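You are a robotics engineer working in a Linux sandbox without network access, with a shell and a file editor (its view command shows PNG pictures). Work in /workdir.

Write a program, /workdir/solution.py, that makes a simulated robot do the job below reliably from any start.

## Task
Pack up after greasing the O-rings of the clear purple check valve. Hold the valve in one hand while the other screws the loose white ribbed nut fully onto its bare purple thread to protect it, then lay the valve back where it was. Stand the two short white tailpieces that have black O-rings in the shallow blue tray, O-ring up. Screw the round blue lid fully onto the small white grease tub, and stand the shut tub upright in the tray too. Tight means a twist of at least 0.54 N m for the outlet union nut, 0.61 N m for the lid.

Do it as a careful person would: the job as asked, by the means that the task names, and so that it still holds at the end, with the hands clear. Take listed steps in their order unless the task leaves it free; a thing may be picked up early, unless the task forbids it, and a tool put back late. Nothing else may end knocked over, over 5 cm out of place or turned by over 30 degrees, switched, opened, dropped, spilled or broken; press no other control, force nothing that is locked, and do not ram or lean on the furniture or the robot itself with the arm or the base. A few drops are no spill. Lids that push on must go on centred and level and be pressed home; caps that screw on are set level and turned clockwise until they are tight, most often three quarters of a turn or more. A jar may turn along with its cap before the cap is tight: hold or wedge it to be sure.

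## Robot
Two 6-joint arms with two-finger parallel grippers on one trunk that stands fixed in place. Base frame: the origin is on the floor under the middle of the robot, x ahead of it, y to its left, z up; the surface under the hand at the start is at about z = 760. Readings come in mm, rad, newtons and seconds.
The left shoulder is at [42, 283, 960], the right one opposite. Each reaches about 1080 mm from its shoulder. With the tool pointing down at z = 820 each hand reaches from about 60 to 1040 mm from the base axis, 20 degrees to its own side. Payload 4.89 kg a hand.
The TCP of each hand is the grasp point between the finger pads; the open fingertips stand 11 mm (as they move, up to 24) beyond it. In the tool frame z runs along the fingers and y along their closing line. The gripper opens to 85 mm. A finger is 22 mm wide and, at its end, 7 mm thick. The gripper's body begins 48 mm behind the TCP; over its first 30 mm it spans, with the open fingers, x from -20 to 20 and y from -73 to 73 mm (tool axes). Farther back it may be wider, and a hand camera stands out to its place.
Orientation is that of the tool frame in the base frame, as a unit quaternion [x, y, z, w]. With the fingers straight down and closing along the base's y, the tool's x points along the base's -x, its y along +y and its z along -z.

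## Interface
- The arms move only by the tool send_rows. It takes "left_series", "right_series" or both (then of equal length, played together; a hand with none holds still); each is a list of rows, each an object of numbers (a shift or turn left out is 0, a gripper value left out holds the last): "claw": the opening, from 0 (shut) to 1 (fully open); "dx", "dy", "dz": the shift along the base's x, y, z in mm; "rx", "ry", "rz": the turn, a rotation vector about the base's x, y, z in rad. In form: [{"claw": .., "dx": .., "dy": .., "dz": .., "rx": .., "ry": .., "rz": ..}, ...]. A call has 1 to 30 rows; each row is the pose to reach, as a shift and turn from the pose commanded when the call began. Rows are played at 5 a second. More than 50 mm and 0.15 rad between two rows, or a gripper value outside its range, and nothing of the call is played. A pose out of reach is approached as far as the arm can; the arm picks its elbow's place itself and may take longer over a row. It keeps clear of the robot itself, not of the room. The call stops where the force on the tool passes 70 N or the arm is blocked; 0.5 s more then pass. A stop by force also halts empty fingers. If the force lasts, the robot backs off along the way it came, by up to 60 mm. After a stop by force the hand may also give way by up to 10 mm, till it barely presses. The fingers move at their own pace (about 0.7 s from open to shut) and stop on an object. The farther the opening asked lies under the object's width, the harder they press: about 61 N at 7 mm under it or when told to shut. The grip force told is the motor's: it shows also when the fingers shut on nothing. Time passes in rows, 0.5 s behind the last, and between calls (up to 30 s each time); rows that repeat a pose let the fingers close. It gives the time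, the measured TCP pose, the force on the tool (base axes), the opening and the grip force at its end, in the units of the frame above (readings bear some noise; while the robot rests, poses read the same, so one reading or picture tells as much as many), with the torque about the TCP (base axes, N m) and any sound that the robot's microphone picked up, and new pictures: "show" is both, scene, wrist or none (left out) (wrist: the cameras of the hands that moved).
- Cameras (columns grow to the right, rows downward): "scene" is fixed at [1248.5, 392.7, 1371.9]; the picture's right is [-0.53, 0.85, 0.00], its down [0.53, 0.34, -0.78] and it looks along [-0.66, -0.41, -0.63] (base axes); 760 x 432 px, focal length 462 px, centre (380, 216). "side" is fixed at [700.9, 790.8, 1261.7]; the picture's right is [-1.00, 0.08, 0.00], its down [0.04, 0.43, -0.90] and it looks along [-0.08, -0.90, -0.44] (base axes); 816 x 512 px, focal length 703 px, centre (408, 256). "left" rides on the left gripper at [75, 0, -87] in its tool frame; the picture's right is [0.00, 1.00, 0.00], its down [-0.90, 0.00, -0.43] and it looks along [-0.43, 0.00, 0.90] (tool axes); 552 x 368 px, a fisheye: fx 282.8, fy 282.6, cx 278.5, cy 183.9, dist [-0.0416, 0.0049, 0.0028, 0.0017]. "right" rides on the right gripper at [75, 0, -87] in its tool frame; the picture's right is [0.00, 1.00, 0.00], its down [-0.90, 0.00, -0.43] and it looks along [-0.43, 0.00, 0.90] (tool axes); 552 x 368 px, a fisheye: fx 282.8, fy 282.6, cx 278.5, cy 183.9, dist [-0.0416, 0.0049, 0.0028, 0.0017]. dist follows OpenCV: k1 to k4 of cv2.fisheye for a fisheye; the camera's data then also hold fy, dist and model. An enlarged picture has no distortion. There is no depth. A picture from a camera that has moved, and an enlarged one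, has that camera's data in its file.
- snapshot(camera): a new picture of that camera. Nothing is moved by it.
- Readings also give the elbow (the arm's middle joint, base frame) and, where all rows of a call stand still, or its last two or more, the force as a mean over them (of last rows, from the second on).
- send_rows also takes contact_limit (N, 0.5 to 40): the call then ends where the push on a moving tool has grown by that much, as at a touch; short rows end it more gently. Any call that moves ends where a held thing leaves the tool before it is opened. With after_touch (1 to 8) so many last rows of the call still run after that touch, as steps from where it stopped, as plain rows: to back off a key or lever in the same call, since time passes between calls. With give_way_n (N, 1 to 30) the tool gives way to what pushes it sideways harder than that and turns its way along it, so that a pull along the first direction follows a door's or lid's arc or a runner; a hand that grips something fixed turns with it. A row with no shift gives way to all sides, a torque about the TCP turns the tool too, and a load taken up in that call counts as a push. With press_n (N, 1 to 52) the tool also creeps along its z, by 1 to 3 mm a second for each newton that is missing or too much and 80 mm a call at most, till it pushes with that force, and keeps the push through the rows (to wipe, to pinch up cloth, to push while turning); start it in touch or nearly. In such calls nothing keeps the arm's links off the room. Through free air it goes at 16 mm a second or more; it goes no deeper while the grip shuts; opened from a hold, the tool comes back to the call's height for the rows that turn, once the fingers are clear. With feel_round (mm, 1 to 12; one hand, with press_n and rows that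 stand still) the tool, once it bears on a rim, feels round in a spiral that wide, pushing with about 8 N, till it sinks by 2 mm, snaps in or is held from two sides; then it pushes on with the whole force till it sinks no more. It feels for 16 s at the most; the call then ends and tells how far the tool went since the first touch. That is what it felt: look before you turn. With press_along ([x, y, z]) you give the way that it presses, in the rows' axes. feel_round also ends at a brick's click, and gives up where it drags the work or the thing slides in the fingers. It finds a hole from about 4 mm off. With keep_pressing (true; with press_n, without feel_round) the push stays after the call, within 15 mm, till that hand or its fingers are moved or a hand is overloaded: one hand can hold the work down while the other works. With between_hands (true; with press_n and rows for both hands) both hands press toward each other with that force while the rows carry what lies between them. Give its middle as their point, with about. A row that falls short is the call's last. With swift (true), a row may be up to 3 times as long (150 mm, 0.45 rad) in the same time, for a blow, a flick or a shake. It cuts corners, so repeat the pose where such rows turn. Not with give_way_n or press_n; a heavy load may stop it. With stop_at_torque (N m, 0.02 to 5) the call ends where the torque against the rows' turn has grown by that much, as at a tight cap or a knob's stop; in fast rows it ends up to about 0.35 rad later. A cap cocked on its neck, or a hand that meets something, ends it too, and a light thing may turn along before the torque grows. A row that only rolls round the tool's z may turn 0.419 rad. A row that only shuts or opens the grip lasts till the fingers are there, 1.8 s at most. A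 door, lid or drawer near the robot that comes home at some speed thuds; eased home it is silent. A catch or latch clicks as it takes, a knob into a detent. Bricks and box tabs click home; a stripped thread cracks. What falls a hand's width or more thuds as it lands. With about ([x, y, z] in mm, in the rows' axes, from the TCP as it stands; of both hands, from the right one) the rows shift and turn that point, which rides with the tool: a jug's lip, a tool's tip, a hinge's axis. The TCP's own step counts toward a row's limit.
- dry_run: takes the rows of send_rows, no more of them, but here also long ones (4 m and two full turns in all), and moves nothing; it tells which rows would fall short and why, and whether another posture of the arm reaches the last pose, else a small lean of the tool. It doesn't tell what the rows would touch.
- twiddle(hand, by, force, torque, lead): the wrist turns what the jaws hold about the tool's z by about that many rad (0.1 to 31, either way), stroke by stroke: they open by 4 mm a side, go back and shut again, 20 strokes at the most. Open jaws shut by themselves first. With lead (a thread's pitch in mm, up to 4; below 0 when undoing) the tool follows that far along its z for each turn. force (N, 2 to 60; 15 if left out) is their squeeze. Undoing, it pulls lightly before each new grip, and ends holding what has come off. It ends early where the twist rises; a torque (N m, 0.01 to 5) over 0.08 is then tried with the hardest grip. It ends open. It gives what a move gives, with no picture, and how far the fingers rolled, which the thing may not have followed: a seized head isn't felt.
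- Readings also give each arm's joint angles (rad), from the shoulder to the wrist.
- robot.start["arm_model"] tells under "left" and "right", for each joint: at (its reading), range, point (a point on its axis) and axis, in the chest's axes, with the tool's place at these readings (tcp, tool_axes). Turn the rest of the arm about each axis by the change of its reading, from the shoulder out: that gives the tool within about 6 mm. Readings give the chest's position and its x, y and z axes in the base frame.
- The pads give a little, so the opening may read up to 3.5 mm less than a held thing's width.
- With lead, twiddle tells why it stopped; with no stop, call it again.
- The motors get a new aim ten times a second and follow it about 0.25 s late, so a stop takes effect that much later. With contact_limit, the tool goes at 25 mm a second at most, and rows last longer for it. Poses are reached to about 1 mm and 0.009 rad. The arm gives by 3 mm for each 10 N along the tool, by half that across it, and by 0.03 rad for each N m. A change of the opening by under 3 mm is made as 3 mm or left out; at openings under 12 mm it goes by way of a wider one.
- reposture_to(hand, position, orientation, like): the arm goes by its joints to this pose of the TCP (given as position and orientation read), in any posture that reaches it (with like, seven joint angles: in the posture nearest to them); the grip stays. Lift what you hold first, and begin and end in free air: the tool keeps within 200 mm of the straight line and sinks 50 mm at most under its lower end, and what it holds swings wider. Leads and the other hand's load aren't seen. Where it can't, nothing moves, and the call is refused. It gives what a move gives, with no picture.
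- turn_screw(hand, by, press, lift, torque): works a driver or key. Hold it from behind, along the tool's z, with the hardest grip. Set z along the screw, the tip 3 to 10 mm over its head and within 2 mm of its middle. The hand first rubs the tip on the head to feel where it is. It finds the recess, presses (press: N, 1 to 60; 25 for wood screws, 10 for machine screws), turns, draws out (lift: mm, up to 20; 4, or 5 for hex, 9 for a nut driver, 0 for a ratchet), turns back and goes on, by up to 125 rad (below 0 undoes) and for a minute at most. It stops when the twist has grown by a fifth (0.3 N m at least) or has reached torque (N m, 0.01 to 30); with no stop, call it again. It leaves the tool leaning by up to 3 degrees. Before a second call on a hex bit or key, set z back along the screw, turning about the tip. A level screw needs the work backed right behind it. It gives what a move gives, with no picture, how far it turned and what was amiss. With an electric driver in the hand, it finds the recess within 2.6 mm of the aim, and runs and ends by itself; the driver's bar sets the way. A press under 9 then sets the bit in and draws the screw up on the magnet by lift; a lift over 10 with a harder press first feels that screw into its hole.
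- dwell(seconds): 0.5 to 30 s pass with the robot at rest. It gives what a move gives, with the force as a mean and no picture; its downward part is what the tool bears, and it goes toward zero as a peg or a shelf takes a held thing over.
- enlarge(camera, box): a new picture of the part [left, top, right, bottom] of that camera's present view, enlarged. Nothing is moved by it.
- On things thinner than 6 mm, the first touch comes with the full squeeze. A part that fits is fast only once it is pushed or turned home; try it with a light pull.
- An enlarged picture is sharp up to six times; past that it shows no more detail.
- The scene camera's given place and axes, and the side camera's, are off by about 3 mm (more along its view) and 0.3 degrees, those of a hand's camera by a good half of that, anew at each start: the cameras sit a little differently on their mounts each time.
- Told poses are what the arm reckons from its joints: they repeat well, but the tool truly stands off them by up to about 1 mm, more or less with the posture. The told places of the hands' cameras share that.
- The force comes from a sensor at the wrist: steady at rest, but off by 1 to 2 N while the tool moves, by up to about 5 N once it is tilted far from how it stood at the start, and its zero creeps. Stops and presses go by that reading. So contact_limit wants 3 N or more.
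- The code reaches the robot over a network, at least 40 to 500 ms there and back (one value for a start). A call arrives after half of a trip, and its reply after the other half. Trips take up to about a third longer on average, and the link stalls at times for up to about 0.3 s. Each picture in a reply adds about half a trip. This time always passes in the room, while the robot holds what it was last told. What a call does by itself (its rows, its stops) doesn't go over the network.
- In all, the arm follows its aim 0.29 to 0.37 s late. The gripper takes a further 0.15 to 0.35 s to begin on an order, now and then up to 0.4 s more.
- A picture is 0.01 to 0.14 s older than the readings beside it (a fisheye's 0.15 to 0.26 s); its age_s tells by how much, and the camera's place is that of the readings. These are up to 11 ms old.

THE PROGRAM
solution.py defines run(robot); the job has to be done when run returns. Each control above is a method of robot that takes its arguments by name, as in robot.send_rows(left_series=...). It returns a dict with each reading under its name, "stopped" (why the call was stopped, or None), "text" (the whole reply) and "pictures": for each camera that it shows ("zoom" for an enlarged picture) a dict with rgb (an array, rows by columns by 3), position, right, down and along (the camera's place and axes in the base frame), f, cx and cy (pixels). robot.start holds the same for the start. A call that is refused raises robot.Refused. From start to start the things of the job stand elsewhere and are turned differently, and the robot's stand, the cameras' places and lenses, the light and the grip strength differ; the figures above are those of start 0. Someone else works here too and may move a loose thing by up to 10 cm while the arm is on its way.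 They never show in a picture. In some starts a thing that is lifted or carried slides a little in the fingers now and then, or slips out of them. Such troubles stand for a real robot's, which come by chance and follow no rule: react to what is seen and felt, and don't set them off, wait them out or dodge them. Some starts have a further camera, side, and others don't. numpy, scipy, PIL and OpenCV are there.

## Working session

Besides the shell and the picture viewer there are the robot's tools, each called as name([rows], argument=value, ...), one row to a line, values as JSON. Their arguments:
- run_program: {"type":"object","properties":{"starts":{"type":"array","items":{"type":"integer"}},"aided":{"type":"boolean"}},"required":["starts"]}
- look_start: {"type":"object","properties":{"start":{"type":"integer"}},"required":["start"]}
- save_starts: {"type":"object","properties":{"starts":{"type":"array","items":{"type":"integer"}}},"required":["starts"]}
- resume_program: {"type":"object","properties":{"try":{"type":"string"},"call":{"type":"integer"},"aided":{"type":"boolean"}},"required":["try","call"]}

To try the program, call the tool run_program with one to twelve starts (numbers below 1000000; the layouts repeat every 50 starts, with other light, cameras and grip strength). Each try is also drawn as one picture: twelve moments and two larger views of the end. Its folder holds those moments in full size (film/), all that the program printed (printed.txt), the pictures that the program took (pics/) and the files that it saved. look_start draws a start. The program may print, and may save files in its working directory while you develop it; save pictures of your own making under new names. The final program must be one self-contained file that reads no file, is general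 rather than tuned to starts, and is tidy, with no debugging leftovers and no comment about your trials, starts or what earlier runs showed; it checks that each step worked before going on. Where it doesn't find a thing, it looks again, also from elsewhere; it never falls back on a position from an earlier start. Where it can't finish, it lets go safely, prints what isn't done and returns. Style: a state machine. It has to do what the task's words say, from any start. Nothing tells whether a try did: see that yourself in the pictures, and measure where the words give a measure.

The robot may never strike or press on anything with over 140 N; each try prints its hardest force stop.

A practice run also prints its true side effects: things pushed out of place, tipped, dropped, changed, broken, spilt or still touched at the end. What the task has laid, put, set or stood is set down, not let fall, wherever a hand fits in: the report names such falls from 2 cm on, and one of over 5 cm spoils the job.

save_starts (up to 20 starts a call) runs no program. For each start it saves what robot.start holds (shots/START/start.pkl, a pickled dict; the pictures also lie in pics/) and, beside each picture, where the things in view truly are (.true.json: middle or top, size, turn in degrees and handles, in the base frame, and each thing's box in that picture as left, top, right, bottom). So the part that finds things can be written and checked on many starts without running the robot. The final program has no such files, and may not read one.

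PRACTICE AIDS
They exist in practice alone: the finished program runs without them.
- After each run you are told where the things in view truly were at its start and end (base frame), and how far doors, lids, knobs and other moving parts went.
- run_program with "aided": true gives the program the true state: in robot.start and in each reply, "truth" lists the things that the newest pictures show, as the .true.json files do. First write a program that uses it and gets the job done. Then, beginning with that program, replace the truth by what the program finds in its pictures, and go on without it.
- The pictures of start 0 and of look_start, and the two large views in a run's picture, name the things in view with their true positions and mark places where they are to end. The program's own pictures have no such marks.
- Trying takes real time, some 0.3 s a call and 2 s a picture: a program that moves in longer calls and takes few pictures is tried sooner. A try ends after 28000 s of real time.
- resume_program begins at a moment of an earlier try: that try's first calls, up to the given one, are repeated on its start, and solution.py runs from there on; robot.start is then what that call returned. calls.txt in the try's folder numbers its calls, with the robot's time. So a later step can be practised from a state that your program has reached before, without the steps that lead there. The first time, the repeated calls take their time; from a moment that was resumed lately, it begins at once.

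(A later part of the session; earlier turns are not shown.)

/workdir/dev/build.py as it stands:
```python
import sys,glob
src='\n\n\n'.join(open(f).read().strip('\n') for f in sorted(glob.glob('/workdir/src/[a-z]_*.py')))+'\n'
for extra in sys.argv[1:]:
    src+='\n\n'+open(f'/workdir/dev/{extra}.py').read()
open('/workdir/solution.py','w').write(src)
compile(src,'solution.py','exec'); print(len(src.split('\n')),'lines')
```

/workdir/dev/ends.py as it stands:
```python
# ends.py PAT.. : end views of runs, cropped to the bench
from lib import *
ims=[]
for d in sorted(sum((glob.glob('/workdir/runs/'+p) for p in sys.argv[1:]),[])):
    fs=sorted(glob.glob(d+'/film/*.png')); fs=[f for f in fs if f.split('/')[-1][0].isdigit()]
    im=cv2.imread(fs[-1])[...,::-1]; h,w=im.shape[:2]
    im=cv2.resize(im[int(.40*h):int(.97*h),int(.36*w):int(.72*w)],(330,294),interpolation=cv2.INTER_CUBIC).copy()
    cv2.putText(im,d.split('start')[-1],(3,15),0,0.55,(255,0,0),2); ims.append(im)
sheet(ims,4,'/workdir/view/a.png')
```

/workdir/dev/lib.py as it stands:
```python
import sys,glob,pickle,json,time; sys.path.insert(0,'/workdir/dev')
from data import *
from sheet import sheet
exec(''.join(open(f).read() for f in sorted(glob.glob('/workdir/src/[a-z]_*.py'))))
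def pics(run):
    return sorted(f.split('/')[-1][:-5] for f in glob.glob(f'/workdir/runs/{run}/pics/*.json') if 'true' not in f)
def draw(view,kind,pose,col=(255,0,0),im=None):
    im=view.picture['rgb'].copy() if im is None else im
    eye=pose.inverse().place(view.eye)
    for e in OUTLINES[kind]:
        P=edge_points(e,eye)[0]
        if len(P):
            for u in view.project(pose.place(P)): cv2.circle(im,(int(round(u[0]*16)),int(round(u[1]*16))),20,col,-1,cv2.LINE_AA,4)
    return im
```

View /workdir/runs/032_start1556/film.png

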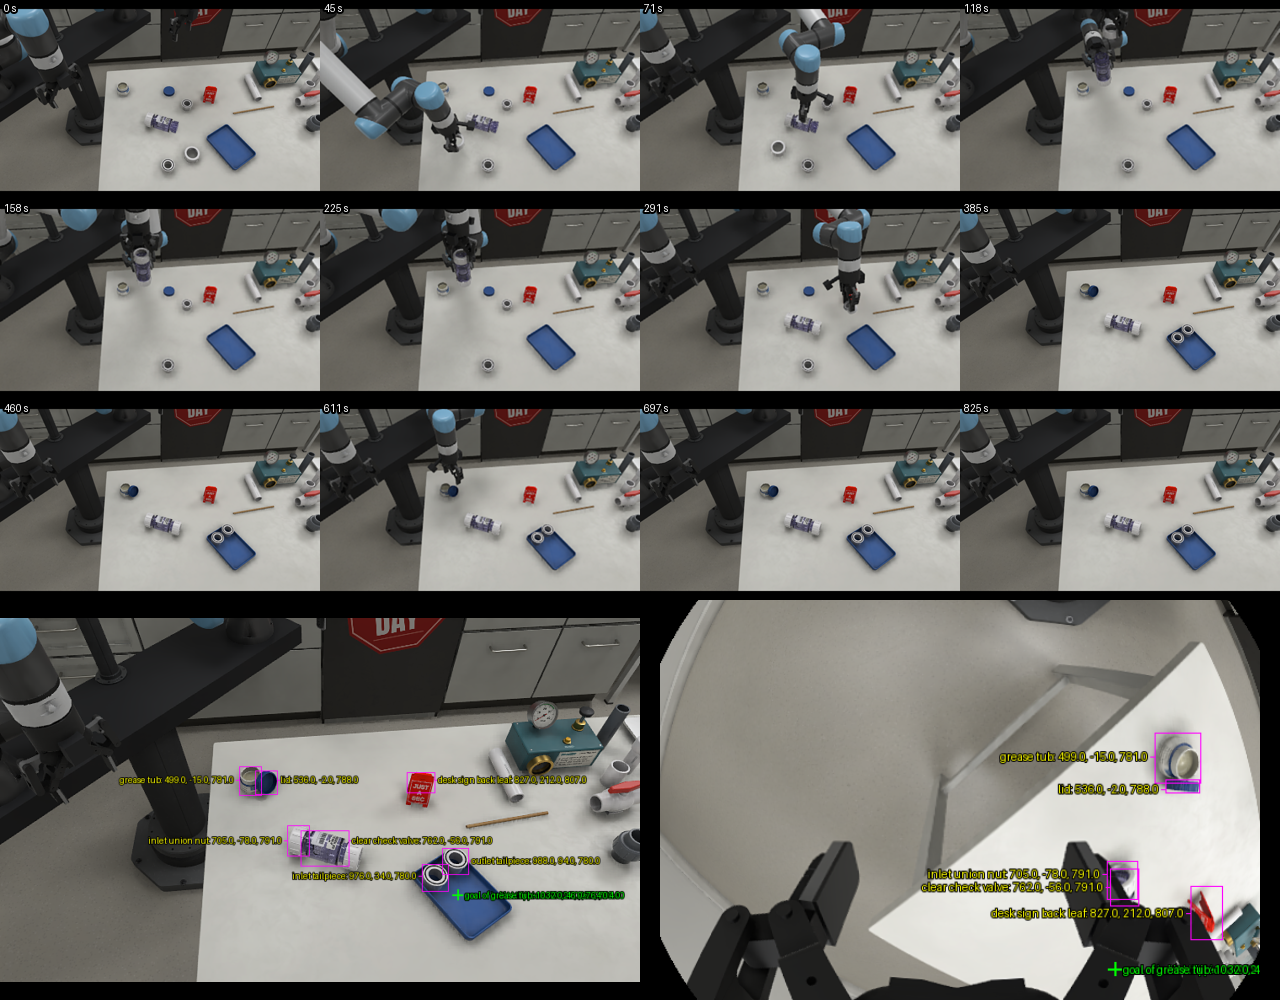

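```bash
cd /workdir/dev; sed -n 382,440p ../runs/032_start1556/log.txt | cut -c1-200; sed -n 465,508p ../runs/032_start1556/log.txt | grep -v "send_rows\|enlarge" | cut -c1-200; cat t_any.py
```

```text
INJECT slip lid [484.7, -19.2, 811.0] [-0.0, 0.0, 1.0]
   #179 t=370.4 L n=2  p=[485.3, -19.8, 833.8] F=[-0.1, 0.0, -0.5] T=[-0.01, -0.02, 0.01] o=85.0 g=0.1 j6=2.847 
      ~ lid [484.0, -11.0, 805.0] yaw 45.0 tilt 24 in left [-7.9, -4.7, 28.7]
   #180 t=372.6 L n=0 {'seconds': 1.5} p=[485.3, -19.8, 833.8] F=[0.0, 0.1, -0.6] T=[-0.03, 0.0, 0.0] o=85.0 g=0.0 j6=2.847 
   #180 t=372.6 R n=0 {'seconds': 1.5} p=[470.0, -329.8, 1040.0] F=[-1.8, -0.2, -0.8] T=[0.02, -0.27, 0.01] o=85.0 g=0.0 j6=-0.105 
   #181 t=374.4 L n=2  p=[484.9, -21.1, 841.1] F=[0.0, -0.7, -1.7] T=[0.09, 0.0, 0.0] o=0.0 g=39.5 j6=2.848 ['stopped in row 1 (left hand): the held thing left the tool; the commanded pose is now the 
      ~ grease tub [499.0, -15.0, 781.0] yaw 72.0 tilt 0 in left [3.6, -14.9, 60.1]
      ~ lid [513.0, -4.0, 831.0] yaw -80.0 tilt 111 in left [4.8, -32.6, 10.1]
 ! set_cap: the lid slipped out of the left hand
 ! take_lid: the lid slipped out of the left hand
== recover  #181
   #182 t=376.0 L n=1  p=[485.3, -20.3, 852.5] F=[0.3, 0.2, -1.1] T=[-0.04, 0.04, -0.03] o=85.0 g=0.1 j6=2.847 
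      ~ lid [536.0, -2.0, 788.0] yaw -95.0 tilt 110
   #183 t=377.2 L n=2  p=[484.5, -21.2, 856.5] F=[-0.3, 0.2, -1.1] T=[-0.03, -0.04, -0.03] o=85.0 g=0.0 j6=2.848 
   #184 t=378.8 L n=4  p=[437.6, 36.9, 872.7] F=[0.0, -0.3, -0.5] T=[0.05, -0.02, -0.02] o=85.0 g=0.1 j6=2.81 
   #185 enlarge {'camera': 'left', 'box': [163, 0, 396, 177]}
   ONNECK lid top neck [483.9, -19.3, 803.0] -> [498.9, -12.67, 795.03] z [0.002, -0.003, 1.0] support 0.26 TRUE [536.0, -2.0, 788.0] yaw -95.0 tilt 110
 - part  #185
   #186 t=380.2 L n=1  p=[436.8, 38.0, 912.6] F=[-0.5, -0.2, -1.5] T=[0.01, -0.06, -0.03] o=85.0 g=0.0 j6=2.808 
== survey  #186
 - park ['left'] #186
   #187 t=384.6 L n=18  p=[469.9, 329.0, 1039.7] F=[-0.1, -0.2, -0.7] T=[0.02, -0.03, -0.02] o=85.0 g=0.1 j6=-0.108 
 - park ['right'] #187
   #188 snapshot {'camera': 'scene'}
   #189 snapshot {'camera': 'side'}
   #190 t=387.3 L n=7  p=[419.8, 90.1, 1030.2] F=[-0.1, 0.5, -0.6] T=[-0.09, 0.0, -0.01] o=85.0 g=0.1 j6=0.459 
   #191 snapshot {'camera': 'left'}
   #192 t=390.1 L n=9  p=[721.2, 170.4, 1029.6] F=[-0.7, -0.6, -0.4] T=[0.06, -0.08, -0.02] o=85.0 g=0.0 j6=-0.127 
   #193 snapshot {'camera': 'left'}
 - park ['left'] #193
   #194 t=392.9 L n=8  p=[469.0, 329.7, 1040.4] F=[-0.3, 0.2, -0.2] T=[-0.02, -0.04, -0.01] o=85.0 g=0.1 j6=-0.103 
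   #195 t=395.1 R n=7  p=[419.8, -90.7, 1030.3] F=[-1.2, -0.7, -1.1] T=[0.1, -0.19, 0.01] o=85.0 g=0.0 j6=0.468 
   #196 snapshot {'camera': 'right'}
   #197 t=397.9 R n=9  p=[720.1, -170.0, 1029.2] F=[-1.9, -0.3, -1.0] T=[0.06, -0.29, 0.01] o=85.0 g=0.0 j6=-0.131 
   #198 snapshot {'camera': 'right'}
 - park ['right'] #198
   #199 t=400.7 R n=8  p=[469.4, -329.7, 1040.0] F=[-1.7, 0.3, -0.3] T=[-0.04, -0.25, 0.02] o=85.0 g=0.1 j6=-0.106 
 - survey [''] #199
 - examine ['lid', ''] #199
 - park ['right'] #199
   #200 t=409.8 L n=24  p=[539.9, 0.4, 890.1] F=[-0.4, 0.2, 0.2] T=[-0.03, -0.06, -0.01] o=85.0 g=0.0 j6=-2.309 
   #201 enlarge {'camera': 'left', 'box': [192, 72, 366, 246]}
   #202 t=414.7 L n=19  p=[539.9, 0.4, 890.2] F=[-0.2, -0.4, -0.5] T=[0.06, -0.02, -0.02] o=85.0 g=0.0 j6=-0.216 
   #203 enlarge {'camera': 'left', 'box': [191, 72, 365, 246]}
   #204 t=419.6 L n=19  p=[540.1, -0.1, 889.9] F=[-0.1, 0.3, -0.9] T=[-0.07, -0.02, -0.03] o=85.0 g=0.1 j6=1.894 
   #205 enlarge {'camera': 'left', 'box': [191, 71, 365, 246]}
   ANY lid place [540.0, 0.0, 760.0] -> mid [532.3, -3.0, 787.2] z [-1.0, 0.02, -0.09] support 0.44 hits 149 cpu 8.2 TRUE [536.0, -2.0, 788.0] yaw -95.0 tilt 110
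     -> [('lid', None, None, None)]
 - examine ['lid', ''] #205
 - park ['right'] #205
   #206 t=434.8 L n=30  p=[960.5, 73.1, 884.8] F=[-0.1, 0.8, -1.6] T=[-0.15, -0.1, -0.07] o=85.0 g=0.0 j6=-2.115 
   #207 t=436.2 L n=3  p=[973.8, 75.9, 884.2] F=[0.5, 0.6, -0.9] T=[-0.11, 0.02, -0.06] o=85.0 g=0.0 j6=-2.239 
   #208 enlarge {'camera': 'left', 'box': [192, 71, 367, 245]}
   #209 t=441.1 L n=19  p=[974.0, 75.7, 885.3] F=[0.5, 0.5, -1.5] T=[-0.09, -0.01, -0.07] o=85.0 g=0.0 j6=-0.141 
   #210 enlarge {'camera': 'left', 'box': [191, 71, 365, 245]}
   #211 t=445.9 L n=19  p=[974.0, 75.7, 883.7] F=[1.0, 1.1, -1.4] T=[-0.16, 0.07, -0.12] o=85.0 g=0.1 j6=1.957 
   #212 enlarge {'camera': 'left', 'box': [190, 72, 364, 247]}
   ANY lid place [1016.0, 60.0, 764.0] -> mid [1004.6, 75.7, 791.7] z [1.0, -0.01, -0.01] support 0.22 hits 86 cpu 9.6 TRUE [536.0, -2.0, 788.0] yaw -95.0 tilt 110
     -> [('lid', None, None, None)]
 - survey [''] #225
 - examine ['lid', ''] #225
 - park ['right'] #225
   #226 t=484.0 L n=24  p=[539.9, 0.1, 890.2] F=[-0.3, 0.4, 0.3] T=[-0.06, -0.03, -0.01] o=85.0 g=0.0 j6=-2.304 
   #228 t=488.9 L n=19  p=[540.6, -0.2, 890.0] F=[-0.4, 0.1, -0.4] T=[-0.01, -0.07, 0.0] o=85.0 g=0.0 j6=-0.216 
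   #230 t=493.7 L n=19  p=[540.1, 0.3, 889.9] F=[-0.2, -0.2, -0.6] T=[0.01, -0.02, 0.01] o=85.0 g=0.1 j6=1.892 
   ANY lid place [540.0, 0.0, 760.0] -> mid [538.1, -2.5, 789.3] z [0.99, -0.12, 0.04] support 0.48 hits 125 cpu 10.8 TRUE [536.0, -2.0, 788.0] yaw -95.0 tilt 110
     -> [('lid', None, None, None)]
 - examine ['lid', ''] #231
 - park ['right'] #231
   #232 t=511.6 L n=30  p=[544.1, 287.5, 890.0] F=[-0.4, -0.4, -0.3] T=[0.06, -0.07, 0.01] o=85.0 g=0.1 j6=-2.374 
   #233 t=512.6 L n=1  p=[543.3, 288.2, 890.1] F=[-0.4, -0.1, -0.2] T=[0.0, -0.07, 0.0] o=85.0 g=0.0 j6=-2.374 
   #235 t=517.4 L n=19  p=[544.4, 288.4, 890.0] F=[0.0, 0.2, -0.6] T=[-0.02, -0.01, 0.0] o=85.0 g=0.0 j6=-0.262 
   #237 t=522.3 L n=19  p=[544.2, 288.2, 890.0] F=[0.0, 0.0, -0.5] T=[0.01, 0.0, -0.02] o=85.0 g=0.0 j6=1.827 
   ANY lid place [544.0, 288.0, 760.0] -> mid [550.1, 282.3, 790.7] z [0.59, -0.81, 0.02] support 0.09 hits 34 cpu 6.1 TRUE [536.0, -2.0, 788.0] yaw -95.0 tilt 110
     -> [('lid', None, None, None)]
 - examine ['lid', ''] #238
 - park ['right'] #238
   #239 t=535.5 L n=30  p=[883.7, 330.6, 970.6] F=[-0.9, -0.1, 0.4] T=[-0.02, -0.14, 0.0] o=85.0 g=0.0 j6=-1.862 
   #240 t=537.7 L n=7  p=[919.5, 336.2, 890.8] F=[-0.8, 0.0, -0.2] T=[0.0, -0.13, 0.0] o=85.0 g=0.1 j6=-2.248 
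   #242 t=543.3 L n=23  p=[920.0, 336.1, 889.8] F=[-0.5, 0.5, -0.4] T=[-0.06, -0.08, -0.01] o=85.0 g=0.1 j6=-0.161 
   #244 t=549.2 L n=23  p=[920.3, 336.1, 889.8] F=[-0.3, 0.5, -0.2] T=[-0.09, -0.06, -0.01] o=85.0 g=0.1 j6=1.941 
   ANY lid place [920.0, 336.0, 760.0] -> mid [910.0, 326.0, 767.5] z [0.0, 0.0, 1.0] support 0.00 hits 0 cpu 2.3 TRUE [536.0, -2.0, 788.0] yaw -95.0 tilt 110
     -> [('lid', None, None, None)]
 - examine ['lid', ''] #245
 - park ['left'] #245
   #246 t=556.1 L n=18  p=[469.9, 330.4, 1040.4] F=[0.4, 0.6, -0.1] T=[-0.06, 0.06, -0.01] o=85.0 g=0.0 j6=-0.108 
   #247 t=560.3 R n=17  p=[973.8, -232.4, 888.2] F=[-0.7, 0.3, -0.8] T=[-0.03, -0.12, 0.03] o=85.0 g=0.1 j6=1.948 
   #249 t=565.2 R n=19  p=[973.6, -233.2, 887.5] F=[-0.6, -0.2, -0.1] T=[0.03, -0.08, 0.05] o=85.0 g=0.1 j6=-0.148 
   #251 t=570.1 R n=19  p=[973.2, -232.3, 887.5] F=[-1.2, -0.2, -0.3] T=[0.04, -0.17, 0.04] o=85.0 g=0.1 j6=-2.246 
   ANY lid place [996.0, -228.0, 760.0] -> mid [986.0, -238.0, 767.5] z [0.0, 0.0, 1.0] support 0.00 hits 0 cpu 2.3 TRUE [536.0, -2.0, 788.0] yaw -95.0 tilt 110
     -> [('lid', None, None, None)]
# re-run measure_any_way on the logged examine views
from lib import *
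import os
def anys(run):
    F=pickle.load(open(f'/workdir/runs/{run}/fits.pkl','rb')); Z_=[n for n in pics(run) if not n.startswith('000')]
    calls=[int(l.split()[0][1:]) for l in open(f'/workdir/runs/{run}/log.txt') if l.startswith('   #') and (' enlarge ' in l or ' snapshot ' in l)]
    for f in F:
        if f.get('any') and f['n'] in calls:
            i=calls.index(f['n']); ps=[pic(run,n) for n in Z_[i-2:i+1]]
            f['views']=[View(p,np.array(p['position'])-e) for p,e in zip(ps,f['eye'])]; f['run']=run; yield f
NAMES={'nut':['outlet union nut'],'lid':['lid'],'tub':['grease tub'],'tailpiece':['outlet tailpiece','inlet tailpiece']}
def truth(f):
    ts=[f['truth'][n] for n in NAMES[f['kind']] if n in f['truth']]
    if not ts: return None
    t=min(ts,key=lambda t:apart(t['centre'],f['place'])); return t['centre'],t.get('tilt')
if __name__=='__main__':
    for run in sorted(r.split('/')[-1] for p in sys.argv[1].split(',') for r in glob.glob('/workdir/runs/'+p)):
        if not os.path.exists(f'/workdir/runs/{run}/fits.pkl'): continue
        for f in anys(run):
            t=time.time(); g=measure_any_way(f['views'],f['kind'],f['place'],ALL_ROUND[::2])
            mid=g.pose.place(PARTS[f['kind']].height/2*Z); tr=truth(f)
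            print(run,f['n'],f['kind'],f"old {f['support']:.2f} {np.degrees(np.arccos(f['pose'][1][2,2])):.0f} new {g.support:.2f} {np.degrees(np.arccos(g.pose.z[2])):.0f}",'TRUE',tr and (round(apart(mid,tr[0])),tr[1]),f'{time.time()-t:.0f}s',flush=True)
```

```bash
cd /workdir; python dev/build.py hook; ls runs | sed 's/.*start//' | awk '{print $1%50}' | sort -n | uniq -c | awk '{printf "%s:%s ", $2, $1}'
```

```text
2089 lines
0:6 1:7 2:6 3:8 4:9 5:10 6:13 7:4 8:5 9:4 10:4 11:6 12:4 13:5 14:2 15:2 16:3 17:3 18:4 19:2 20:4 21:3 22:8 23:4 24:2 25:3 26:3 27:3 28:5 29:3 30:4 31:2 32:2 33:4 34:2 35:9 36:3 37:2 38:2 39:1 
```

run_program(starts=[5014,5015,5019,5024,5031,5032,5034,5037,5038,5039,5012,5017], aided=true)

```text
start 5014: the program ran to its end; ended at 456 s after 235 calls; force stops 0; side effects: none; picture: runs/033_start5014/film.png
truly, at the start (base frame, mm): clear check valve middle [691.0, -54.0, 791.0], turned 111.0 degrees; outlet tailpiece middle [820.0, -184.0, 776.0], turned 45.0 degrees; parts tray top [891.0, 56.0, 764.0], turned 45.0 degrees; inlet tailpiece middle [707.0, 99.0, 776.0], turned 45.0 degrees; grease tub middle [460.0, -22.0, 781.0], turned -109.0 degrees; desk sign back leaf middle [756.0, 212.0, 807.0], turned to 0.0 degrees (shut -20.0, open 0.0); inlet union nut middle [634.0, -76.0, 791.0], turned -69.0 degrees; red desk sign middle [766.0, 194.0, 807.0], turned 29.0 degrees; lid middle [587.0, 120.0, 767.0], turned 45.0 degrees; inlet o-ring middle [707.0, 99.0, 791.0], turned 45.0 degrees; outlet o-ring middle [820.0, -184.0, 791.0], turned 45.0 degrees; long pipe stub middle [892.0, 396.0, 777.0], turned -134.0 degrees; outlet union nut middle [863.0, -85.0, 774.0], turned 45.0 degrees; wooden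 dowel middle [955.0, 283.0, 764.0], turned 51.0 degrees; blue parts tray middle [891.0, 56.0, 770.0], turned 45.0 degrees
truly, at the end (base frame, mm): clear check valve middle [687.0, -58.0, 791.0], turned 111.0 degrees; outlet tailpiece middle [835.0, 40.0, 780.0], turned -45.0 degrees; parts tray top [891.0, 56.0, 764.0], turned 45.0 degrees; inlet tailpiece middle [895.0, 26.0, 780.0], turned 104.0 degrees; grease tub middle [910.0, 93.0, 785.0], turned 131.0 degrees; inlet union nut middle [629.0, -80.0, 791.0], turned -69.0 degrees; desk sign back leaf middle [756.0, 212.0, 807.0], turned to 0.0 degrees (shut -20.0, open 0.0); red desk sign middle [766.0, 194.0, 807.0], turned 29.0 degrees
truly, parts that move: desk sign back leaf turns from -20 (shut) to 0 (open) degrees: 0 at the start, 0 to 0 on the way, 0 at the end; gauge needle turns from 0 (shut) to 240 (open) degrees: -0 at the start, -0 to -0 on the way, -0 at the end; valve flap turns from 0 (shut) to 50 (open) degrees: -0 at the start, -0 to -0 on the way, -0 at the end
the nut is tight at 0.84 N m
the lid is tight at 0.92 N m
done: the valve is capped and back; the tailpieces and the shut tub stand in the tray
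END t 455.5 calls 235 cpu 38.2

start 5015: the program ran to its end; ended at 509 s after 255 calls; force stops 0; side effects: none; picture: runs/033_start5015/film.png
truly, at the start (base frame, mm): clear check valve middle [691.0, -54.0, 791.0], turned 111.0 degrees; outlet tailpiece middle [820.0, -184.0, 776.0], turned 45.0 degrees; parts tray top [960.0, 55.0, 764.0], turned -75.0 degrees; inlet tailpiece middle [707.0, 99.0, 776.0], turned 45.0 degrees; grease tub middle [323.0, 20.0, 781.0], turned 131.0 degrees; outlet o-ring middle [820.0, -184.0, 791.0], turned 45.0 degrees; inlet union nut middle [634.0, -76.0, 791.0], turned -69.0 degrees; lid middle [587.0, 120.0, 767.0], turned 45.0 degrees; desk sign back leaf middle [756.0, 212.0, 807.0], turned to 0.0 degrees (shut -20.0, open 0.0); inlet o-ring middle [707.0, 99.0, 791.0], turned 45.0 degrees; red desk sign middle [766.0, 194.0, 807.0], turned 29.0 degrees; outlet union nut middle [863.0, -85.0, 774.0], turned 45.0 degrees
truly, at the end (base frame, mm): clear check valve middle [690.0, -56.0, 791.0], turned 111.0 degrees; outlet tailpiece middle [918.0, 100.0, 780.0], turned 87.0 degrees; parts tray top [960.0, 55.0, 764.0], turned -75.0 degrees; inlet tailpiece middle [978.0, 88.0, 780.0], turned 11.0 degrees; grease tub middle [957.0, 16.0, 785.0], turned 1.0 degrees; desk sign back leaf middle [756.0, 212.0, 807.0], turned to 0.0 degrees (shut -20.0, open 0.0); inlet union nut middle [633.0, -78.0, 791.0], turned -69.0 degrees; red desk sign middle [766.0, 194.0, 807.0], turned 29.0 degrees
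truly, parts that move: desk sign back leaf turns from -20 (shut) to 0 (open) degrees: 0 at the start, 0 to 0 on the way, 0 at the end; gauge needle turns from 0 (shut) to 240 (open) degrees: -0 at the start, -0 to -0 on the way, -0 at the end; valve flap turns from 0 (shut) to 50 (open) degrees: -0 at the start, -0 to -0 on the way, -0 at the end
the nut is tight at 0.86 N m
take_lid: the lid has slid too deep between the fingers
the lid is tight at 0.92 N m
done: the valve is capped and back; the tailpieces and the shut tub stand in the tray
END t 508.4 calls 255 cpu 56.1

start 5019: the program ran to its end; ended at 536 s after 245 calls; force stops 0; side effects: none; picture: runs/033_start5019/film.png
truly, at the start (base frame, mm): clear check valve middle [726.0, -89.0, 791.0], turned 111.0 degrees; outlet tailpiece middle [856.0, -219.0, 776.0], turned 45.0 degrees; parts tray top [914.0, 64.0, 764.0], turned -46.0 degrees; inlet tailpiece middle [742.0, 63.0, 776.0], turned 45.0 degrees; grease tub middle [607.0, -20.0, 781.0], turned -141.0 degrees; inlet union nut middle [669.0, -111.0, 791.0], turned -69.0 degrees; desk sign back leaf middle [792.0, 177.0, 807.0], turned to 0.0 degrees (shut -20.0, open 0.0); red desk sign middle [802.0, 159.0, 807.0], turned 29.0 degrees; lid middle [622.0, 85.0, 767.0], turned 45.0 degrees; inlet o-ring middle [742.0, 63.0, 791.0], turned 45.0 degrees; outlet o-ring middle [856.0, -219.0, 791.0], turned 45.0 degrees; outlet union nut middle [898.0, -120.0, 774.0], turned 45.0 degrees; blue parts tray middle [914.0, 64.0, 770.0], turned -46.0 degrees; long pipe stub middle [927.0, 361.0, 777.0], turned -134.0 degrees
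truly, at the end (base frame, mm): clear check valve middle [724.0, -86.0, 791.0], turned 111.0 degrees; outlet tailpiece middle [881.0, 61.0, 780.0], turned 5.0 degrees; parts tray top [914.0, 64.0, 764.0], turned -46.0 degrees; inlet tailpiece middle [899.0, 119.0, 780.0], turned 165.0 degrees; grease tub middle [950.0, 45.0, 785.0], turned 124.0 degrees; inlet union nut middle [667.0, -108.0, 791.0], turned -69.0 degrees; desk sign back leaf middle [792.0, 177.0, 807.0], turned to 0.0 degrees (shut -20.0, open 0.0); red desk sign middle [802.0, 159.0, 807.0], turned 29.0 degrees
truly, parts that move: desk sign back leaf turns from -20 (shut) to 0 (open) degrees: 0 at the start, 0 to 0 on the way, 0 at the end; valve flap turns from 0 (shut) to 50 (open) degrees: -0 at the start, -0 to -0 on the way, -0 at the end; tester bleed button slides from 0 (shut) to 4 (open) mm: -0 at the start, -0 to -0 on the way, -0 at the end; white ball valve handle turns from 90 (shut) to 0 (open) degrees: 0 at the start, 0 to 0 on the way, 0 at the end
the nut is tight at 0.88 N m
the lid is tight at 0.91 N m
done: the valve is capped and back; the tailpieces and the shut tub stand in the tray
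END t 535.5 calls 245 cpu 43.9

start 5024: the program ran to its end; ended at 487 s after 249 calls; force stops 0; side effects: none; picture: runs/033_start5024/film.png
truly, at the start (base frame, mm): clear check valve middle [726.0, -18.0, 791.0], turned 111.0 degrees; outlet tailpiece middle [856.0, -148.0, 776.0], turned 45.0 degrees; parts tray top [977.0, 124.0, 764.0], turned -125.0 degrees; inlet tailpiece middle [742.0, 134.0, 776.0], turned 45.0 degrees; grease tub middle [465.0, 105.0, 781.0], turned -91.0 degrees; inlet union nut middle [669.0, -40.0, 791.0], turned -69.0 degrees; desk sign back leaf middle [792.0, 248.0, 807.0], turned to 0.0 degrees (shut -20.0, open 0.0); red desk sign middle [802.0, 230.0, 807.0], turned 29.0 degrees; outlet o-ring middle [856.0, -148.0, 791.0], turned 45.0 degrees; lid middle [622.0, 156.0, 767.0], turned 45.0 degrees; inlet o-ring middle [742.0, 134.0, 791.0], turned 45.0 degrees; long pipe stub middle [927.0, 432.0, 777.0], turned -134.0 degrees; outlet union nut middle [898.0, -49.0, 774.0], turned 45.0 degrees
truly, at the end (base frame, mm): clear check valve middle [726.0, -18.0, 791.0], turned 111.0 degrees; outlet tailpiece middle [987.0, 94.0, 780.0], turned 75.0 degrees; parts tray top [977.0, 124.0, 764.0], turned -125.0 degrees; inlet tailpiece middle [927.0, 96.0, 780.0], turned -75.0 degrees; grease tub middle [986.0, 165.0, 785.0], turned 147.0 degrees; desk sign back leaf middle [792.0, 248.0, 807.0], turned to 0.0 degrees (shut -20.0, open 0.0); red desk sign middle [802.0, 230.0, 807.0], turned 29.0 degrees; inlet union nut middle [669.0, -40.0, 791.0], turned -69.0 degrees
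truly, parts that move: desk sign back leaf turns from -20 (shut) to 0 (open) degrees: 0 at the start, 0 to 0 on the way, 0 at the end; valve flap turns from 0 (shut) to 50 (open) degrees: -0 at the start, -0 to -0 on the way, -0 at the end; white ball valve handle turns from 90 (shut) to 0 (open) degrees: 0 at the start, 0 to 0 on the way, 0 at the end
the nut is tight at 0.89 N m
the lid is tight at 0.92 N m
done: the valve is capped and back; the tailpieces and the shut tub stand in the tray
END t 487.1 calls 249 cpu 40.8

start 5031: the program ran to its end; ended at 567 s after 248 calls; force stops 0; side effects: none; picture: runs/033_start5031/film.png
truly, at the start (base frame, mm): clear check valve middle [726.0, -19.0, 791.0], turned 111.0 degrees; outlet tailpiece middle [856.0, -149.0, 776.0], turned 45.0 degrees; parts tray top [966.0, 100.0, 764.0], turned -108.0 degrees; inlet tailpiece middle [742.0, 134.0, 776.0], turned 45.0 degrees; grease tub middle [479.0, 146.0, 781.0], turned -33.0 degrees; lid middle [622.0, 155.0, 767.0], turned 45.0 degrees; inlet union nut middle [669.0, -40.0, 791.0], turned -69.0 degrees; desk sign back leaf middle [792.0, 247.0, 807.0], turned to 0.0 degrees (shut -20.0, open 0.0); outlet o-ring middle [856.0, -149.0, 791.0], turned 45.0 degrees; red desk sign middle [802.0, 230.0, 807.0], turned 29.0 degrees; inlet o-ring middle [742.0, 134.0, 791.0], turned 45.0 degrees
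truly, at the end (base frame, mm): clear check valve middle [729.0, -20.0, 791.0], turned 111.0 degrees; outlet tailpiece middle [925.0, 56.0, 780.0], turned 125.0 degrees; parts tray top [966.0, 100.0, 764.0], turned -108.0 degrees; inlet tailpiece middle [985.0, 77.0, 780.0], turned -45.0 degrees; grease tub middle [964.0, 143.0, 785.0], turned -167.0 degrees; desk sign back leaf middle [792.0, 247.0, 807.0], turned to 0.0 degrees (shut -20.0, open 0.0); red desk sign middle [802.0, 230.0, 807.0], turned 29.0 degrees; inlet union nut middle [672.0, -42.0, 791.0], turned -69.0 degrees
truly, parts that move: desk sign back leaf turns from -20 (shut) to 0 (open) degrees: 0 at the start, 0 to 0 on the way, 0 at the end; valve flap turns from 0 (shut) to 50 (open) degrees: -0 at the start, -0 to -0 on the way, -0 at the end
the nut is tight at 0.84 N m
the lid is tight at 0.92 N m
done: the valve is capped and back; the tailpieces and the shut tub stand in the tray
END t 566.4 calls 248 cpu 37.8

start 5032: the program ran to its end; ended at 539 s after 248 calls; force stops 0; side effects: none; picture: runs/033_start5032/film.png
truly, at the start (base frame, mm): clear check valve middle [726.0, -19.0, 791.0], turned 111.0 degrees; outlet tailpiece middle [856.0, -149.0, 776.0], turned 45.0 degrees; parts tray top [990.0, 75.0, 764.0], turned -153.0 degrees; inlet tailpiece middle [742.0, 134.0, 776.0], turned 45.0 degrees; grease tub middle [380.0, 79.0, 781.0], turned 158.0 degrees; inlet union nut middle [669.0, -40.0, 791.0], turned -69.0 degrees; lid middle [622.0, 155.0, 767.0], turned 45.0 degrees; inlet o-ring middle [742.0, 134.0, 791.0], turned 45.0 degrees; desk sign back leaf middle [792.0, 247.0, 807.0], turned to 0.0 degrees (shut -20.0, open 0.0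); red desk sign middle [802.0, 230.0, 807.0], turned 29.0 degrees; outlet o-ring middle [856.0, -149.0, 791.0], turned 45.0 degrees
truly, at the end (base frame, mm): clear check valve middle [728.0, -19.0, 791.0], turned 111.0 degrees; outlet tailpiece middle [983.0, 43.0, 780.0], turned -15.0 degrees; parts tray top [990.0, 75.0, 764.0], turned -153.0 degrees; inlet tailpiece middle [930.0, 77.0, 780.0], turned 35.0 degrees; grease tub middle [1018.0, 106.0, 785.0], turned 112.0 degrees; desk sign back leaf middle [792.0, 247.0, 807.0], turned to 0.0 degrees (shut -20.0, open 0.0); red desk sign middle [802.0, 230.0, 807.0], turned 29.0 degrees; inlet union nut middle [671.0, -41.0, 791.0], turned -69.0 degrees
truly, parts that move: desk sign back leaf turns from -20 (shut) to 0 (open) degrees: 0 at the start, 0 to 0 on the way, 0 at the end; valve flap turns from 0 (shut) to 50 (open) degrees: -0 at the start, -0 to -0 on the way, -0 at the end
the nut is tight at 0.83 N m
the lid is tight at 0.92 N m
done: the valve is capped and back; the tailpieces and the shut tub stand in the tray
END t 538.7 calls 248 cpu 44.3

start 5034: the program ran to its end; ended at 566 s after 274 calls; force stops 0; side effects: none; picture: runs/033_start5034/film.png
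truly, at the start (base frame, mm): clear check valve middle [691.0, -54.0, 791.0], turned 111.0 degrees; outlet tailpiece middle [820.0, -184.0, 776.0], turned 45.0 degrees; parts tray top [891.0, 56.0, 764.0], turned 45.0 degrees; inlet tailpiece middle [707.0, 99.0, 776.0], turned 45.0 degrees; grease tub middle [395.0, 48.0, 781.0], turned -51.0 degrees; outlet o-ring middle [820.0, -184.0, 791.0], turned 45.0 degrees; lid middle [587.0, 120.0, 767.0], turned 45.0 degrees; inlet union nut middle [634.0, -76.0, 791.0], turned -69.0 degrees; inlet o-ring middle [707.0, 99.0, 791.0], turned 45.0 degrees; desk sign back leaf middle [756.0, 212.0, 807.0], turned to 0.0 degrees (shut -20.0, open 0.0); red desk sign middle [766.0, 194.0, 807.0], turned 29.0 degrees; outlet union nut middle [863.0, -85.0, 774.0], turned 45.0 degrees
truly, at the end (base frame, mm): clear check valve middle [689.0, -53.0, 791.0], turned 111.0 degrees; outlet tailpiece middle [834.0, 39.0, 780.0], turned 63.0 degrees; parts tray top [891.0, 56.0, 764.0], turned 45.0 degrees; inlet tailpiece middle [893.0, 25.0, 780.0], turned -56.0 degrees; grease tub middle [907.0, 91.0, 785.0], turned -177.0 degrees; desk sign back leaf middle [756.0, 212.0, 807.0], turned to 0.0 degrees (shut -20.0, open 0.0); inlet union nut middle [632.0, -74.0, 791.0], turned -69.0 degrees; red desk sign middle [766.0, 194.0, 807.0], turned 29.0 degrees
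truly, parts that move: desk sign back leaf turns from -20 (shut) to 0 (open) degrees: 0 at the start, 0 to 0 on the way, 0 at the end; gauge needle turns from 0 (shut) to 240 (open) degrees: -0 at the start, -0 to -0 on the way, -0 at the end; valve flap turns from 0 (shut) to 50 (open) degrees: -0 at the start, -0 to -0 on the way, -0 at the end
the nut is tight at 0.98 N m
take_lid: the lid has slid too deep between the fingers
the lid is tight at 0.93 N m
done: the valve is capped and back; the tailpieces and the shut tub stand in the tray
END t 565.5 calls 274 cpu 52.0

start 5037: the program ran to its end; ended at 535 s after 246 calls; force stops 0; side effects: none; picture: runs/033_start5037/film.png
truly, at the start (base frame, mm): clear check valve middle [726.0, -19.0, 791.0], turned 111.0 degrees; outlet tailpiece middle [856.0, -149.0, 776.0], turned 45.0 degrees; parts tray top [999.0, 90.0, 764.0], turned -41.0 degrees; inlet tailpiece middle [742.0, 134.0, 776.0], turned 45.0 degrees; grease tub middle [497.0, 196.0, 781.0], turned -85.0 degrees; inlet union nut middle [669.0, -40.0, 791.0], turned -69.0 degrees; desk sign back leaf middle [792.0, 247.0, 807.0], turned to 0.0 degrees (shut -20.0, open 0.0); lid middle [622.0, 155.0, 767.0], turned 45.0 degrees; red desk sign middle [802.0, 230.0, 807.0], turned 29.0 degrees; valve flap middle [710.0, -25.0, 791.0], turned to -0.0 degrees (shut 0.0, open 50.0); inlet o-ring middle [742.0, 134.0, 791.0], turned 45.0 degrees; outlet o-ring middle [856.0, -149.0, 791.0], turned 45.0 degrees
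truly, at the end (base frame, mm): clear check valve middle [726.0, -18.0, 791.0], turned 111.0 degrees; outlet tailpiece middle [995.0, 129.0, 780.0], turned 165.0 degrees; parts tray top [999.0, 90.0, 764.0], turned -41.0 degrees; inlet tailpiece middle [941.0, 104.0, 780.0], turned -65.0 degrees; grease tub middle [1012.0, 61.0, 785.0], turned 162.0 degrees; desk sign back leaf middle [792.0, 247.0, 807.0], turned to 0.0 degrees (shut -20.0, open 0.0); red desk sign middle [802.0, 230.0, 807.0], turned 29.0 degrees; inlet union nut middle [669.0, -40.0, 791.0], turned -69.0 degrees
truly, parts that move: desk sign back leaf turns from -20 (shut) to 0 (open) degrees: 0 at the start, 0 to 0 on the way, 0 at the end; valve flap turns from 0 (shut) to 50 (open) degrees: -0 at the start, -0 to -0 on the way, -0 at the end
the nut is tight at 0.82 N m
the lid is tight at 0.90 N m
done: the valve is capped and back; the tailpieces and the shut tub stand in the tray
END t 535.0 calls 246 cpu 43.7

start 5038: the program ran to its end; ended at 567 s after 274 calls; force stops 0; side effects: none; picture: runs/033_start5038/film.png
truly, at the start (base frame, mm): clear check valve middle [726.0, -89.0, 791.0], turned 111.0 degrees; outlet tailpiece middle [856.0, -219.0, 776.0], turned 45.0 degrees; parts tray top [975.0, 37.0, 764.0], turned 39.0 degrees; inlet tailpiece middle [742.0, 63.0, 776.0], turned 45.0 degrees; grease tub middle [476.0, -76.0, 781.0], turned -112.0 degrees; desk sign back leaf middle [792.0, 177.0, 807.0], turned to 0.0 degrees (shut -20.0, open 0.0); red desk sign middle [802.0, 159.0, 807.0], turned 29.0 degrees; inlet o-ring middle [742.0, 63.0, 791.0], turned 45.0 degrees; lid middle [622.0, 85.0, 767.0], turned 45.0 degrees; outlet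 o-ring middle [856.0, -219.0, 791.0], turned 45.0 degrees; inlet union nut middle [669.0, -111.0, 791.0], turned -69.0 degrees; long pipe stub middle [927.0, 361.0, 777.0], turned -134.0 degrees; wooden dowel middle [990.0, 247.0, 764.0], turned 51.0 degrees; outlet union nut middle [898.0, -120.0, 774.0], turned 45.0 degrees; blue parts tray middle [975.0, 37.0, 770.0], turned 39.0 degrees; tester bleed button middle [1003.0, 496.0, 840.0], slid to -0.0 (shut 0.0, open 4.0)
truly, at the end (base frame, mm): clear check valve middle [726.0, -89.0, 791.0], turned 111.0 degrees; outlet tailpiece middle [977.0, 7.0, 780.0], turned 55.0 degrees; parts tray top [975.0, 37.0, 764.0], turned 39.0 degrees; inlet tailpiece middle [918.0, 26.0, 780.0], turned -75.0 degrees; grease tub middle [997.0, 75.0, 785.0], turned 128.0 degrees; inlet union nut middle [669.0, -111.0, 791.0], turned -69.0 degrees; desk sign back leaf middle [792.0, 177.0, 807.0], turned to 0.0 degrees (shut -20.0, open 0.0); red desk sign middle [802.0, 159.0, 807.0], turned 29.0 degrees
truly, parts that move: desk sign back leaf turns from -20 (shut) to 0 (open) degrees: 0 at the start, 0 to 0 on the way, 0 at the end; tester bleed button slides from 0 (shut) to 4 (open) mm: -0 at the start, -0 to -0 on the way, -0 at the end; valve flap turns from 0 (shut) to 50 (open) degrees: -0 at the start, -0 to -0 on the way, -0 at the end; white ball valve handle turns from 90 (shut) to 0 (open) degrees: 0 at the start, 0 to 0 on the way, 0 at the end
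the nut is tight at 0.86 N m
the lid is tight at 0.93 N m
stow: the tub slipped out of the left hand
done: the valve is capped and back; the tailpieces and the shut tub stand in the tray
END t 567.0 calls 274 cpu 62.1

start 5039: the program ran to its end; ended at 442 s after 229 calls; force stops 0; side effects: none; picture: runs/033_start5039/film.png
truly, at the start (base frame, mm): clear check valve middle [655.0, -89.0, 791.0], turned 111.0 degrees; outlet tailpiece middle [785.0, -219.0, 776.0], turned 45.0 degrees; parts tray top [866.0, 37.0, 764.0], turned -124.0 degrees; inlet tailpiece middle [672.0, 64.0, 776.0], turned 45.0 degrees; grease tub middle [521.0, -193.0, 781.0], turned 64.0 degrees; desk sign back leaf middle [721.0, 177.0, 807.0], turned to 0.0 degrees (shut -20.0, open 0.0); red desk sign middle [731.0, 159.0, 807.0], turned 29.0 degrees; inlet o-ring middle [672.0, 64.0, 791.0], turned 45.0 degrees; lid middle [552.0, 85.0, 767.0], turned 45.0 degrees; inlet union nut middle [598.0, -111.0, 791.0], turned -69.0 degrees; outlet o-ring middle [785.0, -219.0, 791.0], turned 45.0 degrees; long pipe stub middle [856.0, 361.0, 777.0], turned -134.0 degrees; blue parts tray middle [866.0, 37.0, 770.0], turned -124.0 degrees; wooden dowel middle [919.0, 247.0, 764.0], turned 51.0 degrees; outlet union nut middle [827.0, -120.0, 774.0], turned 45.0 degrees
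truly, at the end (base frame, mm): clear check valve middle [659.0, -92.0, 791.0], turned 111.0 degrees; outlet tailpiece middle [816.0, 9.0, 780.0], turned -85.0 degrees; parts tray top [866.0, 38.0, 764.0], turned -124.0 degrees; inlet tailpiece middle [875.0, 6.0, 780.0], turned 115.0 degrees; grease tub middle [875.0, 76.0, 785.0], turned -110.0 degrees; inlet union nut middle [602.0, -114.0, 791.0], turned -69.0 degrees; desk sign back leaf middle [721.0, 177.0, 807.0], turned to 0.0 degrees (shut -20.0, open 0.0); red desk sign middle [731.0, 159.0, 807.0], turned 29.0 degrees; outlet union nut middle [716.0, -70.0, 792.0], turned 111.0 degrees; gauge needle middle [856.0, 487.0, 876.0], turned to -0.0 degrees (shut 0.0, open 240.0)
truly, parts that move: desk sign back leaf turns from -20 (shut) to 0 (open) degrees: 0 at the start, 0 to 0 on the way, 0 at the end; tester bleed button slides from 0 (shut) to 4 (open) mm: -0 at the start, -0 to -0 on the way, -0 at the end; gauge needle turns from 0 (shut) to 240 (open) degrees: -0 at the start, -0 to -0 on the way, -0 at the end; valve flap turns from 0 (shut) to 50 (open) degrees: -0 at the start, -0 to -0 on the way, -0 at the end
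the nut is tight at 0.87 N m
the lid is tight at 0.93 N m
done: the valve is capped and back; the tailpieces and the shut tub stand in the tray
END t 441.8 calls 229 cpu 34.7

start 5012: the program ran to its end; ended at 550 s after 258 calls; force stops 0; side effects: none; picture: runs/033_start5012/film.png
truly, at the start (base frame, mm): clear check valve middle [762.0, -54.0, 791.0], turned 111.0 degrees; outlet tailpiece middle [891.0, -184.0, 776.0], turned 45.0 degrees; parts tray top [988.0, 68.0, 764.0], turned -41.0 degrees; inlet tailpiece middle [778.0, 99.0, 776.0], turned 45.0 degrees; grease tub middle [508.0, -79.0, 781.0], turned 18.0 degrees; lid middle [658.0, 120.0, 767.0], turned 45.0 degrees; inlet union nut middle [704.0, -76.0, 791.0], turned -69.0 degrees; desk sign back leaf middle [827.0, 212.0, 807.0], turned to 0.0 degrees (shut -20.0, open 0.0); inlet o-ring middle [778.0, 99.0, 791.0], turned 45.0 degrees; red desk sign middle [837.0, 194.0, 807.0], turned 29.0 degrees; outlet o-ring middle [891.0, -184.0, 791.0], turned 45.0 degrees; outlet union nut middle [933.0, -85.0, 774.0], turned 45.0 degrees
truly, at the end (base frame, mm): clear check valve middle [750.0, -52.0, 791.0], turned 111.0 degrees; outlet tailpiece middle [930.0, 84.0, 780.0], turned 68.0 degrees; parts tray top [988.0, 68.0, 764.0], turned -41.0 degrees; inlet tailpiece middle [980.0, 114.0, 780.0], turned 15.0 degrees; grease tub middle [996.0, 45.0, 785.0], turned -86.0 degrees; inlet union nut middle [693.0, -73.0, 791.0], turned -69.0 degrees; desk sign back leaf middle [827.0, 212.0, 807.0], turned to 0.0 degrees (shut -20.0, open 0.0)
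truly, parts that move: desk sign back leaf turns from -20 (shut) to 0 (open) degrees: 0 at the start, 0 to 0 on the way, 0 at the end; valve flap turns from 0 (shut) to 50 (open) degrees: -0 at the start, -0 to -0 on the way, -0 at the end; tester bleed button slides from 0 (shut) to 4 (open) mm: -0 at the start, -0 to -0 on the way, -0 at the end; white ball valve handle turns from 90 (shut) to 0 (open) degrees: 0 at the start, 0 to 0 on the way, 0 at the end
the nut is tight at 0.83 N m
the lid is tight at 0.89 N m
done: the valve is capped and back; the tailpieces and the shut tub stand in the tray
END t 549.8 calls 258 cpu 50.0

start 5017: the program ran to its end; ended at 499 s after 230 calls; force stops 0; side effects: none; picture: runs/033_start5017/film.png
truly, at the start (base frame, mm): clear check valve middle [691.0, -54.0, 791.0], turned 111.0 degrees; outlet tailpiece middle [820.0, -184.0, 776.0], turned 45.0 degrees; parts tray top [955.0, 53.0, 764.0], turned 66.0 degrees; inlet tailpiece middle [707.0, 99.0, 776.0], turned 45.0 degrees; grease tub middle [477.0, 196.0, 781.0], turned -147.0 degrees; desk sign back leaf middle [756.0, 212.0, 807.0], turned to 0.0 degrees (shut -20.0, open 0.0); red desk sign middle [766.0, 194.0, 807.0], turned 29.0 degrees; inlet union nut middle [634.0, -76.0, 791.0], turned -69.0 degrees; long pipe stub middle [892.0, 396.0, 777.0], turned -134.0 degrees; outlet o-ring middle [820.0, -184.0, 791.0], turned 45.0 degrees; inlet o-ring middle [707.0, 99.0, 791.0], turned 45.0 degrees; lid middle [587.0, 120.0, 767.0], turned 45.0 degrees; tester bleed button middle [967.0, 532.0, 840.0], slid to -0.0 (shut 0.0, open 4.0); leak tester middle [946.0, 539.0, 835.0], turned 45.0 degrees; tester pump plunger middle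 [969.0, 598.0, 881.0], slid to -0.0 (shut 0.0, open 25.0); wooden dowel middle [955.0, 283.0, 764.0], turned 51.0 degrees
truly, at the end (base frame, mm): clear check valve middle [688.0, -55.0, 791.0], turned 111.0 degrees; outlet tailpiece middle [909.0, 14.0, 780.0], turned 55.0 degrees; parts tray top [955.0, 53.0, 764.0], turned 66.0 degrees; inlet tailpiece middle [970.0, 22.0, 780.0], turned -46.0 degrees; grease tub middle [958.0, 93.0, 785.0], turned 86.0 degrees; desk sign back leaf middle [756.0, 212.0, 807.0], turned to 0.0 degrees (shut -20.0, open 0.0); inlet union nut middle [631.0, -77.0, 791.0], turned -69.0 degrees; red desk sign middle [766.0, 194.0, 807.0], turned 29.0 degrees
truly, parts that move: desk sign back leaf turns from -20 (shut) to 0 (open) degrees: 0 at the start, 0 to 0 on the way, 0 at the end; tester bleed button slides from 0 (shut) to 4 (open) mm: -0 at the start, -0 to -0 on the way, -0 at the end; tester pump plunger slides from 0 (shut) to 25 (open) mm: -0 at the start, -0 to -0 on the way, -0 at the end; gauge needle turns from 0 (shut) to 240 (open) degrees: -0 at the start, -0 to -0 on the way, -0 at the end; valve flap turns from 0 (shut) to 50 (open) degrees: -0 at the start, -0 to -0 on the way, -0 at the end
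the nut is tight at 0.83 N m
the lid is tight at 0.96 N m
done: the valve is capped and back; the tailpieces and the shut tub stand in the tray
END t 499.2 calls 230 cpu 39.9
```

```bash
cd /workdir/dev; python ends.py '033*'; grep -n " ! \|^== " ../runs/033_start5038/log.txt | tail -22
```

```text
1:== survey  #0
29:== take_valve  #14
80:== take_nut  #41
126:== screw_nut  #63
248:== lay_valve  #113
275:== stow  #122
310:== stow  #141
343:== take_lid  #159
388:== start_lid  #181
398:== hold_tub  #183
412:== screw_lid  #190
472:== put_down  #213
494:== stow  #222
512: ! stow: the tub slipped out of the left hand
513:== recover  #230
515:== survey  #231
550:== stow  #250
588:== inspect  #268
602:== finish  #274
```

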